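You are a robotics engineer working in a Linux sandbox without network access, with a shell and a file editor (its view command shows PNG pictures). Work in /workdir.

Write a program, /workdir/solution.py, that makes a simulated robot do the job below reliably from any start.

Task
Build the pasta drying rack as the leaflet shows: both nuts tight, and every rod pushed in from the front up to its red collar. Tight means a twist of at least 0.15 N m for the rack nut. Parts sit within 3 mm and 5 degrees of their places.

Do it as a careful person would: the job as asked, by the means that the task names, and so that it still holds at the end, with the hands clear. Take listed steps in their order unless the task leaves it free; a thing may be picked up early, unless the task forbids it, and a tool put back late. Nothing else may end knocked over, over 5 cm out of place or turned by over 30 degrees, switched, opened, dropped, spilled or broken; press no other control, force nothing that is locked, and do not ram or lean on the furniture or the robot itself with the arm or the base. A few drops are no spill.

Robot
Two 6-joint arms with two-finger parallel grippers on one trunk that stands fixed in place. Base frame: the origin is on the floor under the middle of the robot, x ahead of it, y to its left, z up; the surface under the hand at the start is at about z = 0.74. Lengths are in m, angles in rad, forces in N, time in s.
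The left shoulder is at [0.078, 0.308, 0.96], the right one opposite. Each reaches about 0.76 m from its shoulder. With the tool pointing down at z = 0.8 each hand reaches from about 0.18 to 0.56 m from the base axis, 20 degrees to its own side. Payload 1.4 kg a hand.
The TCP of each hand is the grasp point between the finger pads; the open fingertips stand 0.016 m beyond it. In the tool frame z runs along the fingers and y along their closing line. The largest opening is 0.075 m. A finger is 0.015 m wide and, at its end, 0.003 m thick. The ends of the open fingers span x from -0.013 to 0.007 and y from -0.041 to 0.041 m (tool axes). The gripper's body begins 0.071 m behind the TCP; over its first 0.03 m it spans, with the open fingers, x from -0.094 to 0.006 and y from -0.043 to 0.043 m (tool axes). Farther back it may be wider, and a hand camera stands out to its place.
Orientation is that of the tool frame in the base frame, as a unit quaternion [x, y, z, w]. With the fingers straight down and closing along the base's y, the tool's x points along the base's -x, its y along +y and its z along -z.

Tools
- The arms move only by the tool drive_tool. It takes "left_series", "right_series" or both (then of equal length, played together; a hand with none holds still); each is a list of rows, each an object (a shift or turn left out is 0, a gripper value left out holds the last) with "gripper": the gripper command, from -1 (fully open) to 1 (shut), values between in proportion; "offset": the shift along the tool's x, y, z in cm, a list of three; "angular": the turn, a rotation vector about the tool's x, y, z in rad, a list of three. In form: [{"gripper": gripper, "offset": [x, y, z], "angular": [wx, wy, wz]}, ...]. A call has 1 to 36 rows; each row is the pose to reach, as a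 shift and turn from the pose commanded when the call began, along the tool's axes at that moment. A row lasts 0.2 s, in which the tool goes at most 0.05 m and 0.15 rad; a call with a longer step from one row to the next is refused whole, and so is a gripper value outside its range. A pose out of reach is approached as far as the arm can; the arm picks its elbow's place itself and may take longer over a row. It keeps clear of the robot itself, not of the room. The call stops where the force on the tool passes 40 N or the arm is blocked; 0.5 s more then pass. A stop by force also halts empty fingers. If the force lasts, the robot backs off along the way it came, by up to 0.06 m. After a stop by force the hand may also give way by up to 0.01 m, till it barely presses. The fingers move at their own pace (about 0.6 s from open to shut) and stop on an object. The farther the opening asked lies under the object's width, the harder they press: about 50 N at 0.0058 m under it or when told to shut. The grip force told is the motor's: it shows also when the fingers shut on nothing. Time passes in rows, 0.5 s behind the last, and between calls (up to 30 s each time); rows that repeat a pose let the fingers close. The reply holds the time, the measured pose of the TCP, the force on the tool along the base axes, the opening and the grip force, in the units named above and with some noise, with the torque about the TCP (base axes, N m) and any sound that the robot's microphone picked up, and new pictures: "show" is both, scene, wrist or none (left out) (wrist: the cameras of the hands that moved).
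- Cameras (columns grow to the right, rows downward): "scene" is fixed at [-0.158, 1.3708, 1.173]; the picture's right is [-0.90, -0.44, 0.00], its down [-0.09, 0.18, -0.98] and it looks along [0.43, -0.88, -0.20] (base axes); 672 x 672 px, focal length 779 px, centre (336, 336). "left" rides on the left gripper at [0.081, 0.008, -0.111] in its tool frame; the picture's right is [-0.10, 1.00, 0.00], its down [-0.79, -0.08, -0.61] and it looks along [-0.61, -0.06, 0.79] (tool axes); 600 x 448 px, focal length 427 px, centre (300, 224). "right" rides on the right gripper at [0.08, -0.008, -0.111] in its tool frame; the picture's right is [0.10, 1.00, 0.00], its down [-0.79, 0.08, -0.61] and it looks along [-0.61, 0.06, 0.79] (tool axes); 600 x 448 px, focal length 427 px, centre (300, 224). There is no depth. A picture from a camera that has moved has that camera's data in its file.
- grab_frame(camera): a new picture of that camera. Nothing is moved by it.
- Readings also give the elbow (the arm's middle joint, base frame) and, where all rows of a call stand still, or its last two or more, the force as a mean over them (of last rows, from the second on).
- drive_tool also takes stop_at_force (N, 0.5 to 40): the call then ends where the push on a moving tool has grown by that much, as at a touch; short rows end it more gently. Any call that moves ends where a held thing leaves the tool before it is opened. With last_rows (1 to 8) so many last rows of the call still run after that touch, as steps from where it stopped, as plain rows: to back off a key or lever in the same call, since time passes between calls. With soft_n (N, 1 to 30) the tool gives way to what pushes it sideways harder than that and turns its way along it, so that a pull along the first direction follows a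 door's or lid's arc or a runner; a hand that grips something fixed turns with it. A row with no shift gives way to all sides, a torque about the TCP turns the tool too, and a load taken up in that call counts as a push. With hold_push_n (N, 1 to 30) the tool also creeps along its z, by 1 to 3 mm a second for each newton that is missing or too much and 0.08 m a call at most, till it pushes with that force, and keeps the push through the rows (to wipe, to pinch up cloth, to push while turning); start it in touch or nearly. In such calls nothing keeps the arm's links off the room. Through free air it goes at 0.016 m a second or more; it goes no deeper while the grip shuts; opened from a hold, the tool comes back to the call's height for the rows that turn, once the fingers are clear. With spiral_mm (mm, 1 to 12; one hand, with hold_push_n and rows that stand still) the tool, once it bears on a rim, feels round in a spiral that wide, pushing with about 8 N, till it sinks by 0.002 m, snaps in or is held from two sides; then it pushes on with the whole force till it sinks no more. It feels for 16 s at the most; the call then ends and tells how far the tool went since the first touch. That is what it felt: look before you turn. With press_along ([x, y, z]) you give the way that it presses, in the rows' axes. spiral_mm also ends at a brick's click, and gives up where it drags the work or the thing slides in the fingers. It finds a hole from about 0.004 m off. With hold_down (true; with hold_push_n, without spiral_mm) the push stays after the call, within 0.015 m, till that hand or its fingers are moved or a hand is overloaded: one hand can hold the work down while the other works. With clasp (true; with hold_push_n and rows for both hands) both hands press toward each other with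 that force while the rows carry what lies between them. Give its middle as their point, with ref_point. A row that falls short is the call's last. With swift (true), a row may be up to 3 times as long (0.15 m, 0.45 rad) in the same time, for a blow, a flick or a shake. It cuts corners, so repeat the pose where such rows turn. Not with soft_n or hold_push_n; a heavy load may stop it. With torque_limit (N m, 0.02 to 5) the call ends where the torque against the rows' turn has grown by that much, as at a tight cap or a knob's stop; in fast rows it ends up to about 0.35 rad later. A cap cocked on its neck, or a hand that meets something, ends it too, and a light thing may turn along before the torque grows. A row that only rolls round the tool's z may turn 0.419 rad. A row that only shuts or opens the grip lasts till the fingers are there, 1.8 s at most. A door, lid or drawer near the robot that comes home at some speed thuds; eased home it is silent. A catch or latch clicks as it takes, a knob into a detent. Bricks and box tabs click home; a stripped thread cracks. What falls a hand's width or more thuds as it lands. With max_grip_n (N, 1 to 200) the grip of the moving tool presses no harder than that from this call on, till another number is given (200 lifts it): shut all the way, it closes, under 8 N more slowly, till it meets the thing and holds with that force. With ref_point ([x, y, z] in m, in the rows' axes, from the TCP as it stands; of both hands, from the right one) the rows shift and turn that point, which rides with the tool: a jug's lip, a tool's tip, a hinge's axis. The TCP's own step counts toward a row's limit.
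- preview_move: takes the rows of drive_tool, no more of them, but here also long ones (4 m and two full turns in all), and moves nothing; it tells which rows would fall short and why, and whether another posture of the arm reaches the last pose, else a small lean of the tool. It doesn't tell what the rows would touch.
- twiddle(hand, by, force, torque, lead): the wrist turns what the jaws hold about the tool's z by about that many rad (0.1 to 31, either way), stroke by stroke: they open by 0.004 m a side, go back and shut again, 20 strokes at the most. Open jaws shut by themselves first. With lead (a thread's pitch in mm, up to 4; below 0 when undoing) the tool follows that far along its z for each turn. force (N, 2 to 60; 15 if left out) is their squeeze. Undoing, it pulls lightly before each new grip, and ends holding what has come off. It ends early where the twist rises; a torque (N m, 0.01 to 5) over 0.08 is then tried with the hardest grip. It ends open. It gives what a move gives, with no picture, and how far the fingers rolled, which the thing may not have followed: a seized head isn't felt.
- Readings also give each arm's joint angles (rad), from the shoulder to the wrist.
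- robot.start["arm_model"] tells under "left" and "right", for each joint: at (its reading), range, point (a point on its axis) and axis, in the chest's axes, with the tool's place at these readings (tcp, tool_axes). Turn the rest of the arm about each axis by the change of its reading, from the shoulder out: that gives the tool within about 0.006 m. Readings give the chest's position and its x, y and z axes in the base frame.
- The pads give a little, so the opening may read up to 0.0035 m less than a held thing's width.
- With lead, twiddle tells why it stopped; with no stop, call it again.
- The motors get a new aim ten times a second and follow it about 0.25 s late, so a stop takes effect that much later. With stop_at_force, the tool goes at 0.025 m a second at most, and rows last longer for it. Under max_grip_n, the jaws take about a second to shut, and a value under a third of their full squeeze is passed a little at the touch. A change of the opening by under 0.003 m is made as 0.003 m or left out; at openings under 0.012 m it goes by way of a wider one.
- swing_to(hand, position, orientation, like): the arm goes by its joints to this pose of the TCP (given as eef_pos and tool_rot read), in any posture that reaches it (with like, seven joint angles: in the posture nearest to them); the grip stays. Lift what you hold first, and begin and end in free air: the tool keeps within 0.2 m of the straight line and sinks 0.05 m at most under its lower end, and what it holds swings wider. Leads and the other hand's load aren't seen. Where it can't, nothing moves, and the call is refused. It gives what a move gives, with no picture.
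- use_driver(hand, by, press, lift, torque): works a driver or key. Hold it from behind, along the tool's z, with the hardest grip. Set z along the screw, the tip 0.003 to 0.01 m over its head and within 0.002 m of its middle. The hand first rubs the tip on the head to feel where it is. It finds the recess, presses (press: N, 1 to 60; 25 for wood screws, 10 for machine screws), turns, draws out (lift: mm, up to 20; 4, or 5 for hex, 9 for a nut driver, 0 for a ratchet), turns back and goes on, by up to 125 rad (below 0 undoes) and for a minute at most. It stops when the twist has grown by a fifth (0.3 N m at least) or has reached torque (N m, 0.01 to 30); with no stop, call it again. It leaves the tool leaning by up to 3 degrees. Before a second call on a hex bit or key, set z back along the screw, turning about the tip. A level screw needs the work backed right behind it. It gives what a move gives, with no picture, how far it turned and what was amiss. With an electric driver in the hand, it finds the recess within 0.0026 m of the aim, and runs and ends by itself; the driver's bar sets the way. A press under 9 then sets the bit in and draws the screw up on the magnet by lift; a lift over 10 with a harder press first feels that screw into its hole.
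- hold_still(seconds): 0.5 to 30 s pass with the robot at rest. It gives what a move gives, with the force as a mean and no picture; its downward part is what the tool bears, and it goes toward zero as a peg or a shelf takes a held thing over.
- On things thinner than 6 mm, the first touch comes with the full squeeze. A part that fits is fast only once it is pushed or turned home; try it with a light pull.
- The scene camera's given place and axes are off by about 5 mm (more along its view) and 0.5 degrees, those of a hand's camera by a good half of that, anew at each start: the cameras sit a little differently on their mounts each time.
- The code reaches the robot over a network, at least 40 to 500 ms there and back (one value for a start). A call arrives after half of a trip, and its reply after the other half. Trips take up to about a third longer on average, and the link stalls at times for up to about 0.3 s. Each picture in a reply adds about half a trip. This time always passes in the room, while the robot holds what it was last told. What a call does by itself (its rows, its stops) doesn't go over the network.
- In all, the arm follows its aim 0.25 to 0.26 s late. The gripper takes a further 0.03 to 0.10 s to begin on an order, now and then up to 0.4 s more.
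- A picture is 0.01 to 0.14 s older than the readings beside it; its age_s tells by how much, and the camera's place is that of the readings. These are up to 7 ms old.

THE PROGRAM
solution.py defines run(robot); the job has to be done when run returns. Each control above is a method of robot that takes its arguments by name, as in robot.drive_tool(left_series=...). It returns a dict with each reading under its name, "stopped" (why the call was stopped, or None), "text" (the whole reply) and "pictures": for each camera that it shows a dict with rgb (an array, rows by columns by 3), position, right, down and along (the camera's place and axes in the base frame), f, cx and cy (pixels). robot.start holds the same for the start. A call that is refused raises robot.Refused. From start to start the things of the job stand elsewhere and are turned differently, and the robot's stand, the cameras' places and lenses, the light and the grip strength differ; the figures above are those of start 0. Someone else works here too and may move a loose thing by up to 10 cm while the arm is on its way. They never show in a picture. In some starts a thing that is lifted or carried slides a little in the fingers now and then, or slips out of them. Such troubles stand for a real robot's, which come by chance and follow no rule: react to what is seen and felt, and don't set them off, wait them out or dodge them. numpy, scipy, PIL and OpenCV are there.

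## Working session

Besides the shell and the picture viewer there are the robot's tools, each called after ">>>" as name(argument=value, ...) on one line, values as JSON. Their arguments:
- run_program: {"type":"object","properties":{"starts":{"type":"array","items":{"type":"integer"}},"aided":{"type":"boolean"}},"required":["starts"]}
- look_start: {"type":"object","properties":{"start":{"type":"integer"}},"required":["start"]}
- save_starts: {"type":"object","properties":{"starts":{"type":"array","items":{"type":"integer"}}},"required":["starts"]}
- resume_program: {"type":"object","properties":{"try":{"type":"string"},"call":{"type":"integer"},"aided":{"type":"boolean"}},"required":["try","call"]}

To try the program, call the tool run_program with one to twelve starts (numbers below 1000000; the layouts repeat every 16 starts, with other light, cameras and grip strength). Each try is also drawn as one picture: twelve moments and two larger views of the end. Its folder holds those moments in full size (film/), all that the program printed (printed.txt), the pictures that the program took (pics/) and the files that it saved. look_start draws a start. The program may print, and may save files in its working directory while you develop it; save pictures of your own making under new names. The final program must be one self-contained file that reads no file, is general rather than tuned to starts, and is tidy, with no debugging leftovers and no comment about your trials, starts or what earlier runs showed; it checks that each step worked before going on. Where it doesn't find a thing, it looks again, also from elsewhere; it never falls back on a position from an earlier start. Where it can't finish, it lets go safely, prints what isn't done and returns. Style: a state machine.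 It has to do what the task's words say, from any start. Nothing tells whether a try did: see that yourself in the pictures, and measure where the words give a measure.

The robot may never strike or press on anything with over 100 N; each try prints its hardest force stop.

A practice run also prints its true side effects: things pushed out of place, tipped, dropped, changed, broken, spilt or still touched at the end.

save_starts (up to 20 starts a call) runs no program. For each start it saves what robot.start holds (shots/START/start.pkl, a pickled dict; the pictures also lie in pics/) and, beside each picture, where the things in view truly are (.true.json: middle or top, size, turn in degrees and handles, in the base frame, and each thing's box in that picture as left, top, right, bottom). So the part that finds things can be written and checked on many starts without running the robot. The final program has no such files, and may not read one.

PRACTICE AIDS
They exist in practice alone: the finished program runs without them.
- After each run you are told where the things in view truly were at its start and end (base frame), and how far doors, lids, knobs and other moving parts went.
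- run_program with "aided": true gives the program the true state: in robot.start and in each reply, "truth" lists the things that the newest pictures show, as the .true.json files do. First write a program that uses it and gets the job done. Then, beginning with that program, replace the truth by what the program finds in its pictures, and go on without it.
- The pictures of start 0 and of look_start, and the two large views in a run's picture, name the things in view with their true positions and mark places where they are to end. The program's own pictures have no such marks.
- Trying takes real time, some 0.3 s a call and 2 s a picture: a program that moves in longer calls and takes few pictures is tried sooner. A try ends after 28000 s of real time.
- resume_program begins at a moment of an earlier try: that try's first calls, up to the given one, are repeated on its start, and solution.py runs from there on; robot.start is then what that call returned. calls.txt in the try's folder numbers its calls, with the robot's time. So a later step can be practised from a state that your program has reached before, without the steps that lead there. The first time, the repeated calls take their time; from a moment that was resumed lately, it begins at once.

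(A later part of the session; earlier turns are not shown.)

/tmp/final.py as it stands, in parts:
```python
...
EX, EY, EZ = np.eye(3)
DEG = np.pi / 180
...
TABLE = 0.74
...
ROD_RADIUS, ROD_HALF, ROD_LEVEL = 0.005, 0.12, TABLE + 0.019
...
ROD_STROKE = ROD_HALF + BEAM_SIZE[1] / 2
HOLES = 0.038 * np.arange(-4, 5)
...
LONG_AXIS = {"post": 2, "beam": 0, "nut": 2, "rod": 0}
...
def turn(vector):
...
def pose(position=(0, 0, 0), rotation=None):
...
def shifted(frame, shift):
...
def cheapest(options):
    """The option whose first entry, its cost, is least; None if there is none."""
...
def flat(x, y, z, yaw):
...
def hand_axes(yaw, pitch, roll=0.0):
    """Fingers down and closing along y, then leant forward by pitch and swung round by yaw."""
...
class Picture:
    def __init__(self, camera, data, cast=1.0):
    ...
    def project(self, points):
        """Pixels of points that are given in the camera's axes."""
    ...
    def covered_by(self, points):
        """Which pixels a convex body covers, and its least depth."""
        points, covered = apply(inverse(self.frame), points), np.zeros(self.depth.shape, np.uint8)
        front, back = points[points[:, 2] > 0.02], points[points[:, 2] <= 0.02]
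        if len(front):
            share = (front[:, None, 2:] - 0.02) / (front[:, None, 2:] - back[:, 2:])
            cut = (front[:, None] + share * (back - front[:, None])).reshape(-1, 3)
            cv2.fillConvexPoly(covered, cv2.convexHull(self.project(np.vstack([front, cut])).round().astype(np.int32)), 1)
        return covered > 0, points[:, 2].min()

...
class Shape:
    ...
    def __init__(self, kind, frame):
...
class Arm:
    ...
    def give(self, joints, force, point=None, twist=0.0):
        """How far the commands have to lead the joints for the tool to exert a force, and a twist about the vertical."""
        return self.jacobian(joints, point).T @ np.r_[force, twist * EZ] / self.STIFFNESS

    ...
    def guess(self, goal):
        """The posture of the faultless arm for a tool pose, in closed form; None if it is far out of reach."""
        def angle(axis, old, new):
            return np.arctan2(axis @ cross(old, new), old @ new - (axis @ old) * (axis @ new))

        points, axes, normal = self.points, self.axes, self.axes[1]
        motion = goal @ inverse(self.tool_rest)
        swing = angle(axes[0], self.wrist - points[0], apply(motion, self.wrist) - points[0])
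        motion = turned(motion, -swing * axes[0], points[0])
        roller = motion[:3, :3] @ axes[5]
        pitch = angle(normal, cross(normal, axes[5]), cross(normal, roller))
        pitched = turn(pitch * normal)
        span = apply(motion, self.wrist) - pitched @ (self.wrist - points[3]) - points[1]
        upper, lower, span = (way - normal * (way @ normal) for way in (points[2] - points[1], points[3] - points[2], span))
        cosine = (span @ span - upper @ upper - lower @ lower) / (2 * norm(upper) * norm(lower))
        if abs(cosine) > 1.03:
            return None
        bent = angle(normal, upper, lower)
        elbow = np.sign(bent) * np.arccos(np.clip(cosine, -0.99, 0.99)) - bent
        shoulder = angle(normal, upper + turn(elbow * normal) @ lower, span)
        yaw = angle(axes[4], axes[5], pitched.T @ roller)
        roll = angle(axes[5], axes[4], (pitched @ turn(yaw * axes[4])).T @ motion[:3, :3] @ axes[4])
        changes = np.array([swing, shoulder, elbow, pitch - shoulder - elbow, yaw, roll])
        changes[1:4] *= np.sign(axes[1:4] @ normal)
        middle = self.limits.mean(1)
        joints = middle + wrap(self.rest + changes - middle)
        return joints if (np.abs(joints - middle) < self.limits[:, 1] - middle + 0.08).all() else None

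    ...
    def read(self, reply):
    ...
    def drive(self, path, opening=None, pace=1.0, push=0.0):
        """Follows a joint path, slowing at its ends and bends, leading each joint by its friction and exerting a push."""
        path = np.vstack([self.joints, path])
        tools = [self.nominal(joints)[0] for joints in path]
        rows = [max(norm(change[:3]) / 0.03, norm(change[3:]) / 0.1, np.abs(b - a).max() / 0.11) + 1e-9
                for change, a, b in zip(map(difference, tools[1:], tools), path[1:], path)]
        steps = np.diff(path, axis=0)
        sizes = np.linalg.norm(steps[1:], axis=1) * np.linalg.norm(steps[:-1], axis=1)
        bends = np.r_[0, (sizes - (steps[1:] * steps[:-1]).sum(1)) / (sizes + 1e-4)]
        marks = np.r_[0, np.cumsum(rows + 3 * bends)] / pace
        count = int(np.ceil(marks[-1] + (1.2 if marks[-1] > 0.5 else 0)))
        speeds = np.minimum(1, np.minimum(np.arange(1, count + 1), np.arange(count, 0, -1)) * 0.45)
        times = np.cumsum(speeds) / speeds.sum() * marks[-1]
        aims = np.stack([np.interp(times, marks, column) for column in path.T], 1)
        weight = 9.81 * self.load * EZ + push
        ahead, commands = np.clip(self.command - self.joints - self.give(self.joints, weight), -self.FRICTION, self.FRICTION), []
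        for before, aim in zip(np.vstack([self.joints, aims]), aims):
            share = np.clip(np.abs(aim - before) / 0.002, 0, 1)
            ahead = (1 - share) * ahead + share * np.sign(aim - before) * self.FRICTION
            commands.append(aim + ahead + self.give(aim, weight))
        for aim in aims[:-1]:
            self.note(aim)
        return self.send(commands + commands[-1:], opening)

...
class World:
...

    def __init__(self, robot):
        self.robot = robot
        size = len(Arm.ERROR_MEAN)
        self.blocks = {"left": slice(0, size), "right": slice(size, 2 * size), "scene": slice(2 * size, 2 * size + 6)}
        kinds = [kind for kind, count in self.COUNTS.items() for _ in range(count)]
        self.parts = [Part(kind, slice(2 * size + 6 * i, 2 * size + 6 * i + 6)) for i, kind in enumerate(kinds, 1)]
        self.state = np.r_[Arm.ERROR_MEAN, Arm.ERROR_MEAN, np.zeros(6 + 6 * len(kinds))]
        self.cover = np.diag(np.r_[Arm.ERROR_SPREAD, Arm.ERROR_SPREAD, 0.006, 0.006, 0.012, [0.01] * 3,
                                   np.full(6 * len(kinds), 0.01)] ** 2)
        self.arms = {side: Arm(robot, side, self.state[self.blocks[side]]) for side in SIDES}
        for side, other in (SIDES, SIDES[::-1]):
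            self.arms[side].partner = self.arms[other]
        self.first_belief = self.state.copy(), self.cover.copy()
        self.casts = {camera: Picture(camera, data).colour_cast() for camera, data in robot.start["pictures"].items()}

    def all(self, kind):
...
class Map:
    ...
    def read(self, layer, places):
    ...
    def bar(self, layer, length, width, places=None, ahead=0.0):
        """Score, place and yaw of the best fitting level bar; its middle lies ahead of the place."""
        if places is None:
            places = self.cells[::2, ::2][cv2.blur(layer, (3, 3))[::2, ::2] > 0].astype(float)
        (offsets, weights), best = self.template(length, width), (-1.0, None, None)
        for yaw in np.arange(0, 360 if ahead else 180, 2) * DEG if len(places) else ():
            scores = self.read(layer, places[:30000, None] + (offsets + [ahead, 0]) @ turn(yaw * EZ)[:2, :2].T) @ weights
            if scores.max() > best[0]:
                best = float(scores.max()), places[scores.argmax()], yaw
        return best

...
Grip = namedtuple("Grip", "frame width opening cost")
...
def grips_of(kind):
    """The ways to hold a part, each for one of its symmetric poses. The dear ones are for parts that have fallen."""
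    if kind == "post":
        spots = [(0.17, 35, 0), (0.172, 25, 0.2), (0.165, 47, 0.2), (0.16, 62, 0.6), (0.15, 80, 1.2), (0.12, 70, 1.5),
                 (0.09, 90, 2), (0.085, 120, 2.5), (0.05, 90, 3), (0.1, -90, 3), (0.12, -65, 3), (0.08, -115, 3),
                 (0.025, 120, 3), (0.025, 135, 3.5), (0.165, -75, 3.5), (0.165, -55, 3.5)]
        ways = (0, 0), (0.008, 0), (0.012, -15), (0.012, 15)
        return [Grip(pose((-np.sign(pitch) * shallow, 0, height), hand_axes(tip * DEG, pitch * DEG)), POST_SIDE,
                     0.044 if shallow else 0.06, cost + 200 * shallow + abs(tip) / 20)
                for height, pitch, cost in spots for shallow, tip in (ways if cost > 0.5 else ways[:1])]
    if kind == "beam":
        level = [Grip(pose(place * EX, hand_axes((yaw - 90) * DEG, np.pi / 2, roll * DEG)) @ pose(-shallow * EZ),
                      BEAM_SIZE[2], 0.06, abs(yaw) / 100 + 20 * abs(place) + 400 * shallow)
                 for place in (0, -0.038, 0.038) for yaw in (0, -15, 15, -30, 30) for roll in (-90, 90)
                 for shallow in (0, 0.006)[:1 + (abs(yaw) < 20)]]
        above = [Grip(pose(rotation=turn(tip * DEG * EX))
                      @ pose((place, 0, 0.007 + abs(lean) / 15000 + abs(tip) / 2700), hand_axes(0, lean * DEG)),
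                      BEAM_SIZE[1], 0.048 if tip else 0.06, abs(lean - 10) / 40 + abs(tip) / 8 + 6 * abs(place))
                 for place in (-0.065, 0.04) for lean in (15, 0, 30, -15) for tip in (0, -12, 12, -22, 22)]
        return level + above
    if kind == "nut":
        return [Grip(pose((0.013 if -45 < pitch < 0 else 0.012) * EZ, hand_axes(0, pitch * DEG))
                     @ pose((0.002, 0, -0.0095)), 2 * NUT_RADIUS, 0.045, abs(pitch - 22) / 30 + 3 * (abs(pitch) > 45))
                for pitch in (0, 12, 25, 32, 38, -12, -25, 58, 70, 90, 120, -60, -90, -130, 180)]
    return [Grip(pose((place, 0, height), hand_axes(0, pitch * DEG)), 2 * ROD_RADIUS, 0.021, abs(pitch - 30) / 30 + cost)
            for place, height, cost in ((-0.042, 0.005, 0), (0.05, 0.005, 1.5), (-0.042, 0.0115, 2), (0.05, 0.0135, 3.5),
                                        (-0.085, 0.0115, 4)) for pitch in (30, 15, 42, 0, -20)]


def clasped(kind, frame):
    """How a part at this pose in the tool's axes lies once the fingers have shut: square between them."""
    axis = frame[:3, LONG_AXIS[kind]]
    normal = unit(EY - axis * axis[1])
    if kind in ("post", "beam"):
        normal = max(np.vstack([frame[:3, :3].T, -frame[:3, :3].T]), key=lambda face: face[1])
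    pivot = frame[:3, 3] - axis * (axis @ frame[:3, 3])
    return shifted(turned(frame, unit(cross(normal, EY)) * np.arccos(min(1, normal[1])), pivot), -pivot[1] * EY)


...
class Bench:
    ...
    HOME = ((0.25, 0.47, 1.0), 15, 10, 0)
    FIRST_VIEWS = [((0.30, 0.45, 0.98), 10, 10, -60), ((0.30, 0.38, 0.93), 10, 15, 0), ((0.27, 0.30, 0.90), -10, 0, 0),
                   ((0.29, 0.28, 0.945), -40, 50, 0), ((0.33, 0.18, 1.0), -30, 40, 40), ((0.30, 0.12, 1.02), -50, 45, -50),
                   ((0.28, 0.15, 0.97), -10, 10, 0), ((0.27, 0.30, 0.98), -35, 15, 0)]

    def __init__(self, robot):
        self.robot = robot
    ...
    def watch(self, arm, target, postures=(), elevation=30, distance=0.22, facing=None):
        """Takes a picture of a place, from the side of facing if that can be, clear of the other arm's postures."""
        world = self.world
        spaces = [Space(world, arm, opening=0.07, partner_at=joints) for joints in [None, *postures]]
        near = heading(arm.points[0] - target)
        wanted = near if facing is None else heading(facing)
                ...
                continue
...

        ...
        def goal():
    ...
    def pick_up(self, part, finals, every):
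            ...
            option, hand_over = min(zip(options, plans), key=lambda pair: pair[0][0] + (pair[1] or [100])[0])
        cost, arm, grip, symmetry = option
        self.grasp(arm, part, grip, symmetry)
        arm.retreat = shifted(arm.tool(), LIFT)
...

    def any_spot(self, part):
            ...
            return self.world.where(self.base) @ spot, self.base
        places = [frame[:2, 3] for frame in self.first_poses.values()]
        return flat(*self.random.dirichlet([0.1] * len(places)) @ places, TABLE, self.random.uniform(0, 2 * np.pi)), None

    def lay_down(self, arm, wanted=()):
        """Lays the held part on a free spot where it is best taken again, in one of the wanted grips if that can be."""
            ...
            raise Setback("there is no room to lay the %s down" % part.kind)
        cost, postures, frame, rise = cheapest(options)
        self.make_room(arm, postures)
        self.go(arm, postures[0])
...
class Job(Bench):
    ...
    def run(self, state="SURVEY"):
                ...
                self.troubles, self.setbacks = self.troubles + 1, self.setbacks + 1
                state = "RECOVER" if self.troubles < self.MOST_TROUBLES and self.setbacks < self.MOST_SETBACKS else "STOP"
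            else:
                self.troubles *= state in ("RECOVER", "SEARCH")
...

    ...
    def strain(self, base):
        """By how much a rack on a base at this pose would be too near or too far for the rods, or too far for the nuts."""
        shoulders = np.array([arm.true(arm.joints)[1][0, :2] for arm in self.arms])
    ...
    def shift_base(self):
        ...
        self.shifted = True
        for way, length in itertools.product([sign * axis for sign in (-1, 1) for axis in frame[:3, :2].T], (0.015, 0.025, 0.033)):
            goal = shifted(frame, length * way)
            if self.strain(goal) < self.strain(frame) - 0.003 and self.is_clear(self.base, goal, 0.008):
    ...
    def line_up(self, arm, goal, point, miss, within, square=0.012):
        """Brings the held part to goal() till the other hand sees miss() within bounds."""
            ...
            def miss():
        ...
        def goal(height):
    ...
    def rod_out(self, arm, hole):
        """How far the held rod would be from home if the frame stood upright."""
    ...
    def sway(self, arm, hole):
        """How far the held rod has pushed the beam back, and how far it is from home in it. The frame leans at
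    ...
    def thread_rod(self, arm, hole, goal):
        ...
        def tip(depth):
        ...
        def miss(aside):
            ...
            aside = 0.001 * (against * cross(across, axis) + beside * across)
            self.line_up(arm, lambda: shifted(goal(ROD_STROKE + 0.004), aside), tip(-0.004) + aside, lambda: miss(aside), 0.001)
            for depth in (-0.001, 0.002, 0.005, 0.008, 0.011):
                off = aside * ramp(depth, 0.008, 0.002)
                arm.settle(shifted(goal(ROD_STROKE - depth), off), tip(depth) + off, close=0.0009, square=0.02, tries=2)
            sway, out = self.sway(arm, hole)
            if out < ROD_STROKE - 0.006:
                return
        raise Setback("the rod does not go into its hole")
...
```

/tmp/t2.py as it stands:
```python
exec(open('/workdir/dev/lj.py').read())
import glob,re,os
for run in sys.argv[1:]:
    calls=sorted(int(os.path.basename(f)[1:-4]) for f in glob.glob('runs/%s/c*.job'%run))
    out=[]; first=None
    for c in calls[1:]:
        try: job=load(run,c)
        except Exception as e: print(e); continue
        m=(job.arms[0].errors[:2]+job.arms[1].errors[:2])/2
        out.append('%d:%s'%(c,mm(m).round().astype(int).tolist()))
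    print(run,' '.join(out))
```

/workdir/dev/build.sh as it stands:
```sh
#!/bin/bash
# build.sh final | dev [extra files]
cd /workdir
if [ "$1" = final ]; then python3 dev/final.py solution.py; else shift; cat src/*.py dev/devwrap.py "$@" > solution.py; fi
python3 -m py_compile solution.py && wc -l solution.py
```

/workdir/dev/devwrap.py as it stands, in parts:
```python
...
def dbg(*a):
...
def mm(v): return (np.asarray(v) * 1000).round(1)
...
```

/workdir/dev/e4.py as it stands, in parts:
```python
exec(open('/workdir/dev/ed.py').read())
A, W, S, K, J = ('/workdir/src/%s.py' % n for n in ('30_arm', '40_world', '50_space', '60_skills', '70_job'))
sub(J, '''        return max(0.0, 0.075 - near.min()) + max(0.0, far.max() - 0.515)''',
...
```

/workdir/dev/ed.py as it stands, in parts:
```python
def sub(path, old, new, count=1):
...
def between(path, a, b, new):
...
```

```bash
cd /workdir; cat > /tmp/e.py <<'EOF'
exec(open('/workdir/dev/ed.py').read())
B, V, A, W, P, S, J = ('/workdir/src/%s.py' % n for n in ('10_base', '20_vision', '30_arm', '40_world', '50_space', '60_skills', '70_job'))
sub(V, """            cv2.fillConvexPoly(covered, cv2.convexHull(self.project(np.vstack([front, cut])).round().astype(np.int32)), 1)
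""", """            pixels = self.project(np.vstack([front, cut])).round().astype(np.int32)
            cv2.fillConvexPoly(covered, cv2.convexHull(pixels), 1)
""")
sub(A, '"""How far the commands have to lead the joints for the tool to exert a force, and a twist about the vertical."""',
       '"""How far the commands must lead the joints for the tool to exert a force and a twist about the vertical."""')
sub(A, """        upper, lower, span = (way - normal * (way @ normal) for way in (points[2] - points[1], points[3] - points[2], span))
""", """        upper, lower, span = (way - normal * (way @ normal) for way in (*np.diff(points[1:4], axis=0), span))
""")
sub(A, '"""Follows a joint path, slowing at its ends and bends, leading each joint by its friction and exerting a push."""',
       '"""Follows a joint path, slowly at its ends and bends, leading each joint by its friction and the push."""')
sub(A, """        weight = 9.81 * self.load * EZ + push
        ahead, commands = np.clip(self.command - self.joints - self.give(self.joints, weight), -self.FRICTION, self.FRICTION), []
""", """        weight, commands = 9.81 * self.load * EZ + push, []
        ahead = np.clip(self.command - self.joints - self.give(self.joints, weight), -self.FRICTION, self.FRICTION)
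""")
sub(P, """            scores = self.read(layer, places[:30000, None] + (offsets + [ahead, 0]) @ turn(yaw * EZ)[:2, :2].T) @ weights
""", """            points = places[:30000, None] + (offsets + [ahead, 0]) @ turn(yaw * EZ)[:2, :2].T
            scores = self.read(layer, points) @ weights
""")
between(S, "    return [Grip(pose((place, 0, height), hand_axes(0, pitch * DEG)), 2 * ROD_RADIUS", "\n\ndef clasped", """    spots = [(-0.042, 0.005, 0), (0.05, 0.005, 1.5), (-0.042, 0.0115, 2), (0.05, 0.0135, 3.5), (-0.085, 0.0115, 4)]
    return [Grip(pose((place, 0, height), hand_axes(0, pitch * DEG)), 2 * ROD_RADIUS, 0.021,
                 abs(pitch - 30) / 30 + cost) for place, height, cost in spots for pitch in (30, 15, 42, 0, -20)]
""")
between(S, "    FIRST_VIEWS = [", "\n    def __init__(self, robot):", """    FIRST_VIEWS = [((0.30, 0.45, 0.98), 10, 10, -60), ((0.30, 0.38, 0.93), 10, 15, 0), ((0.27, 0.30, 0.90), -10, 0, 0),
                   ((0.29, 0.28, 0.945), -40, 50, 0), ((0.33, 0.18, 1.0), -30, 40, 40),
                   ((0.30, 0.12, 1.02), -50, 45, -50), ((0.28, 0.15, 0.97), -10, 10, 0),
                   ((0.27, 0.30, 0.98), -35, 15, 0)]
""")
sub(S, """        places = [frame[:2, 3] for frame in self.first_poses.values()]
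        return flat(*self.random.dirichlet([0.1] * len(places)) @ places, TABLE, self.random.uniform(0, 2 * np.pi)), None
""", """        places = [frame[:2, 3] for frame in self.first_poses.values()]
        x, y = self.random.dirichlet([0.1] * len(places)) @ places
        return flat(x, y, TABLE, self.random.uniform(-np.pi, np.pi)), None
""")
sub(S, """        cost, arm, grip, symmetry = option
        dbg('pick', part.kind, arm.side, 'cost %.2f' % cost,""", """        _, arm, grip, symmetry = option
        dbg('pick', part.kind, arm.side, 'cost %.2f' % option[0],""")
sub(S, """        cost, postures, frame, rise = cheapest(options)
        dbg('lay down', part.kind, mm(frame[:3, 3]), frame[:3, LONG_AXIS[part.kind]].round(2), cost, mm(rise))""",
"""        _, postures, frame, rise = cheapest(options)
        dbg('lay down', part.kind, mm(frame[:3, 3]), frame[:3, LONG_AXIS[part.kind]].round(2), _, mm(rise))""")
sub(J, """                state = "RECOVER" if self.troubles < self.MOST_TROUBLES and self.setbacks < self.MOST_SETBACKS else "STOP"
""", """                is_hopeless = self.troubles >= self.MOST_TROUBLES or self.setbacks >= self.MOST_SETBACKS
                state = "STOP" if is_hopeless else "RECOVER"
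""")
sub(J, '"""By how much a rack on a base at this pose would be too near or too far for the rods, or too far for the nuts."""',
       '"""By how much a rack on a base at this pose would be too near or too far for the rods and the nuts."""')
sub(J, """        for way, length in itertools.product([sign * axis for sign in (-1, 1) for axis in frame[:3, :2].T], (0.015, 0.025, 0.033)):
""", """        ways = [sign * axis for sign in (-1, 1) for axis in frame[:3, :2].T]
        for way, length in itertools.product(ways, (0.015, 0.025, 0.033)):
""")
sub(J, """        world = self.world
        holes = [hole for hole in HOLES if not any(rod.placed and abs(rod.frame[0, 3] - hole) < 0.01 for rod in self.rods)]
""", """        filled = [rod.frame[0, 3] for rod in self.rods if rod.placed]
        holes = [hole for hole in HOLES if all(abs(place - hole) > 0.01 for place in filled)]
""")
sub(J, """            self.line_up(arm, lambda: shifted(goal(ROD_STROKE + 0.004), aside), tip(-0.004) + aside, lambda: miss(aside), 0.001)
""", """            self.line_up(arm, lambda: shifted(goal(ROD_STROKE + 0.004), aside), tip(-0.004) + aside,
                         lambda: miss(aside), 0.001)
""")
sub(J, """            sway, out = self.sway(arm, hole)
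            dbg('threaded', mm(aside), 'depth', mm(ROD_STROKE - self.rod_out(arm, hole)), mm(ROD_STROKE - out), 'sway', mm(sway))
""", """            _, out = self.sway(arm, hole)
            dbg('threaded', mm(aside), 'depth', mm(ROD_STROKE - self.rod_out(arm, hole)), mm(ROD_STROKE - out), 'sway', mm(_))
""")
EOF
python3 /tmp/e.py; python3 dev/final.py /tmp/final.py; cat dev/hooks.py dev/xl.py dev/devwrap.py | head -150; ls /tmp/t2.py
```

```text
unused in outline {'eye'}
2543 lines; over 120: []

_update = World.update
_PICN = [0]
def draw_fit(world, picture, S=1):
    im = cv2.resize(np.clip(picture.image, 0, 255).astype(np.uint8), None, fx=S, fy=S, interpolation=cv2.INTER_CUBIC)
    cs, _ = cv2.findContours((picture.depth < 5).astype(np.uint8), cv2.RETR_LIST, cv2.CHAIN_APPROX_SIMPLE)
    cv2.drawContours(im, [c * S for c in cs], -1, (0, 120, 255), 1)
    frames = {part: world.where(part) for part in world.known()}
    for part in world.known():
        for pixels, depths, normals, shape, _ in world.edge_points(picture, part, frames):
            off, sc, bl = picture.find_edges(pixels, depths, normals, shape, np.full(len(pixels), 3))
            for u, ok, b in zip(pixels, ((sc > 0.2) & (np.abs(off) < 1.5)).any(1), bl):
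                cv2.circle(im, tuple(np.round(((u + 0.5) * S - 0.5) * 16).astype(int).tolist()), int(10 * S), (0, 255, 0) if ok else (0, 255, 255) if b else (255, 0, 255), -1, cv2.LINE_AA, 4)
    return im
def _upd(self, picture, **k):
    before = picture.frame.copy(); t0 = time.process_time()
    _update(self, picture, **k)
    d = difference(picture.frame, before)
    agg = {}
    for p in self.known():
        if p.seen.visible and (p.kind != 'rod' or p.is_held()): agg.setdefault(p.kind, []).append('%d/%d/%d' % tuple(p.seen))
    _PICN[0] += 1
    dbg('  pic %d c%d %s jump %s %s %.1fs' % (_PICN[0], self.robot.n, picture.camera, mm(d[:3]), dg(d[3:]), time.process_time() - t0), ' '.join(k + ':' + ','.join(v) for k, v in agg.items()))
    os.makedirs('fit', exist_ok=True); cv2.imwrite('fit/%03d.jpg' % _PICN[0], draw_fit(self, picture)[..., ::-1], [cv2.IMWRITE_JPEG_QUALITY, 92])
World.update = _upd
def truth_report(job, kinds=None):
    names = {'base': 'rack base', 'beam': 'rack beam', 'post': 'rack post', 'nut': 'rack nut', 'rod': 'drying rod', 'rest': 'post rest'}
    tr = job.robot.last.get('truth', [])
    for p in job.world.known():
        if kinds and p.kind not in kinds: continue
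        T = job.world.where(p); c = apply(T, {'post': (0, 0, 0.104), 'nut': (0, 0, 0.01)}.get(p.kind, (0, 0, 0)))
        cand = [t for t in tr if t['name'] == names[p.kind]]
        if cand:
            t = min(cand, key=lambda t: norm(c - t['centre']))
            dbg('   truth', p.kind, t['centre'], t['yaw'], t['tilt'], 'est-true', mm(c - t['centre']), 'yaw', dg(heading(T[:3, 0])))
        else: dbg('   est', p.kind, c)

_upd0 = World.update
def _upd2(self, picture, **k):
    _upd0(self, picture, **k)
    names = {'base': 'rack base', 'beam': 'rack beam', 'post': 'rack post', 'nut': 'rack nut', 'rod': 'drying rod', 'rest': 'post rest'}
    tr = self.robot.last.get('truth', [])
    base = self.all('base')[0]; tb = [t for t in tr if t['name'] == 'rack base']
    if tb and base.frame is not None: self._gauge = self.where(base)[:3, 3] - tb[0]['centre']
    for p in self.known():
        if isinstance(p.parent, Arm):
            c = apply(self.where(p), {'post': (0, 0, 0.104), 'nut': (0, 0, 0.01)}.get(p.kind, (0, 0, 0))) - getattr(self, '_gauge', 0)
            cand = [t for t in tr if t['name'] == names[p.kind]]
            if cand:
                t = min(cand, key=lambda t: norm(c - t['centre']))
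                dbg('      held', p.kind, 'est-true', mm(c - t['centre']), 'true', t['centre'], t['yaw'], t['tilt'], 'inhand', mm(p.frame[:3, 3]), dg(rotvec(p.frame[:3, :3] @ p.parent.grip.frame[:3, :3])))
World.update = _upd2

def aim_camera(arm, target, azimuth, elevation, distance, below=10):
    """tool pose that puts the camera at azimuth/elevation (deg) from target"""
    way = np.array([np.cos(azimuth * DEG) * np.cos(elevation * DEG), np.sin(azimuth * DEG) * np.cos(elevation * DEG), np.sin(elevation * DEG)])
    axes = hand_axes(azimuth * DEG + np.pi, (90 - elevation + below - 37.7) * DEG)
    return pose(np.array(target) + distance * way - axes @ arm.camera_seat()[:3, 3], axes)
def watch(job, arm, target, azimuth, elevation=20, distance=0.22, below=10):
    best = None
    for da in (0, -10, 10, -20, 20, -35, 35, -50, 50):
        for de in (0, 10, -10, 20):
            for dd in (0, 0.04, 0.08, 0.13):
                q = arm.solve(aim_camera(arm, target, azimuth + da, elevation + de, distance + dd, below))
                cost = abs(da) / 20 + abs(de) / 15 + dd / 0.04
                if q is not None and (best is None or cost < best[0]) and Space(job.world, arm).gap(q) > 0.02: best = cost, q, (da, de, dd)
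    dbg('watch', best and best[2])
    job.go(arm, best[1]); return job.world.look(arm.side)
def hold(job, arm, part, spread=(0.001, 0.001, 0.001, 0.02, 0.02, 0.02)):
    job.world.put(part, job.world.where(part), np.array(spread), arm)
def tr(job, name):
    for t in job.robot.last.get('truth', []):
        if name in t['name']: dbg('   T', {k: v for k, v in t.items() if k not in ('box', 'size')})
def st(arm, tag=''):
    T = arm.tool(); dbg(tag, 'c%d' % arm.robot.n, arm.side, 'tcp', mm(T[:3, 3]), 'lag', mm(arm.command - arm.joints), 'F', arm.force, 'T', arm.torque, 'open', mm(arm.opening))
def auto_job(robot):
    import glob
    for f in sorted(glob.glob('/workdir/runs/*/c*.job'), reverse=True):
        if f < '/workdir/runs/012': break
        n = os.path.basename(f)[1:-4]
        for l in open(os.path.dirname(f) + '/calls.txt'):
            w = l.split()
            if w and w[0] == n and abs(float(w[1]) - robot.start['clock']) < 0.06:
                job = load_job(f, robot)
                if all(np.abs(np.array(robot.start[a.side + '_joint angles'])[a.live] - a.joints).max() < 0.01 for a in job.arms):
                    dbg('loaded', f); return job
    raise Exception('no job for clock %s' % robot.start['clock'])
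def resume_main(robot):
    job = auto_job(robot)
    job.__dict__.setdefault('pushed', True); job.run(job._state)


# ---------------------------------------------------------------- DEV ONLY
import pickle, os, sys, traceback, time
np.set_printoptions(precision=4, suppress=True, linewidth=170)
_LOG = []
def dbg(*a):
    with open('dbg.txt', 'a') as f: print(*a, file=f)
def mm(v): return (np.asarray(v) * 1000).round(1)
def dg(v): return np.degrees(v).round(2)
class Rec:
    def __init__(s, r):
        s._r = r; s.Refused = r.Refused; s.start = r.start; s.n = 0; s.clock = r.start['clock']; s.last = r.start; s.truth = {}
        _LOG.append(('start', None, s._pack(r.start)))
    def _pack(s, rep):
        for t in rep.get('truth', []): s.truth.setdefault(t['name'], [])
        out = dict(rep)
        out['pictures'] = {c: dict(p, rgb=cv2.imencode('.jpg', p['rgb'], [cv2.IMWRITE_JPEG_QUALITY, 97, cv2.IMWRITE_JPEG_SAMPLING_FACTOR, cv2.IMWRITE_JPEG_SAMPLING_FACTOR_444])[1]) for c, p in rep.get('pictures', {}).items()}
        return out
    def __getattr__(s, name):
        if name.startswith('_'): raise AttributeError(name)
        def f(**kw):
            rep = getattr(s._r, name)(**kw); s.n += 1; s.last = rep; s.clock = rep.get('clock', s.clock)
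            _LOG.append((name, kw, s._pack(rep)))
            head = rep['text'].split('clock:')[0].strip()
            if name != 'grab_frame' and (rep.get('stopped') or head or 'sound' in rep['text']):
                dbg('   [call %d %s t=%s] stopped=%s | %s | %s' % (s.n, name, rep.get('clock'), rep.get('stopped'), head, [l for l in rep['text'].split('\n') if 'sound' in l]))
            return rep
        return f
    def __getstate__(s): return {'n': s.n}
    def __setstate__(s, d): s.__dict__.update(d)
def dump_job(job, name):
    class P(pickle.Pickler):
        def reducer_override(self, o):
            if isinstance(o, type) and o.__name__ in globals() and globals()[o.__name__] is o: return getattr, (_NS(), o.__name__)
            if isinstance(o, _NS): return __import__, ('_solns',)
            return NotImplemented
    with open('%s.job' % name, 'wb') as f: P(f).dump(job)
class _NS: pass
def load_job(path, robot):
    import types
    m = types.ModuleType('_solns'); m.__dict__.update(globals()); sys.modules['_solns'] = m
    job = pickle.load(open(path, 'rb')); robot.n = job.robot.n
    job.robot = job.world.robot = robot
    for side, arm in job.world.arms.items(): arm.robot = robot; arm.errors = job.world.state[job.world.blocks[side]]
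    for p in job.world.parts: q = Part(p.kind, p.block); p.shapes, p.solids, p.cloud = q.shapes, q.solids, q.cloud; p.__dict__ = dict(q.__dict__, **p.__dict__)
    return job
_run = globals().get('run')
def run(robot):
    r = Rec(robot); t0 = time.time()
    try: (globals().get('dev_main') or (resume_main if robot.start['clock'] > 1 else _run))(r)
    except Exception: dbg(traceback.format_exc()); print(traceback.format_exc()[-120:])
    finally:
        pickle.dump(_LOG, open('log.pkl', 'wb')); dbg('real s', round(time.time() - t0), 'calls', r.n)
/tmp/t2.py
```

```bash
cd /workdir; dev/build.sh dev dev/hooks.py dev/xl.py
```

```text
2720 solution.py
```

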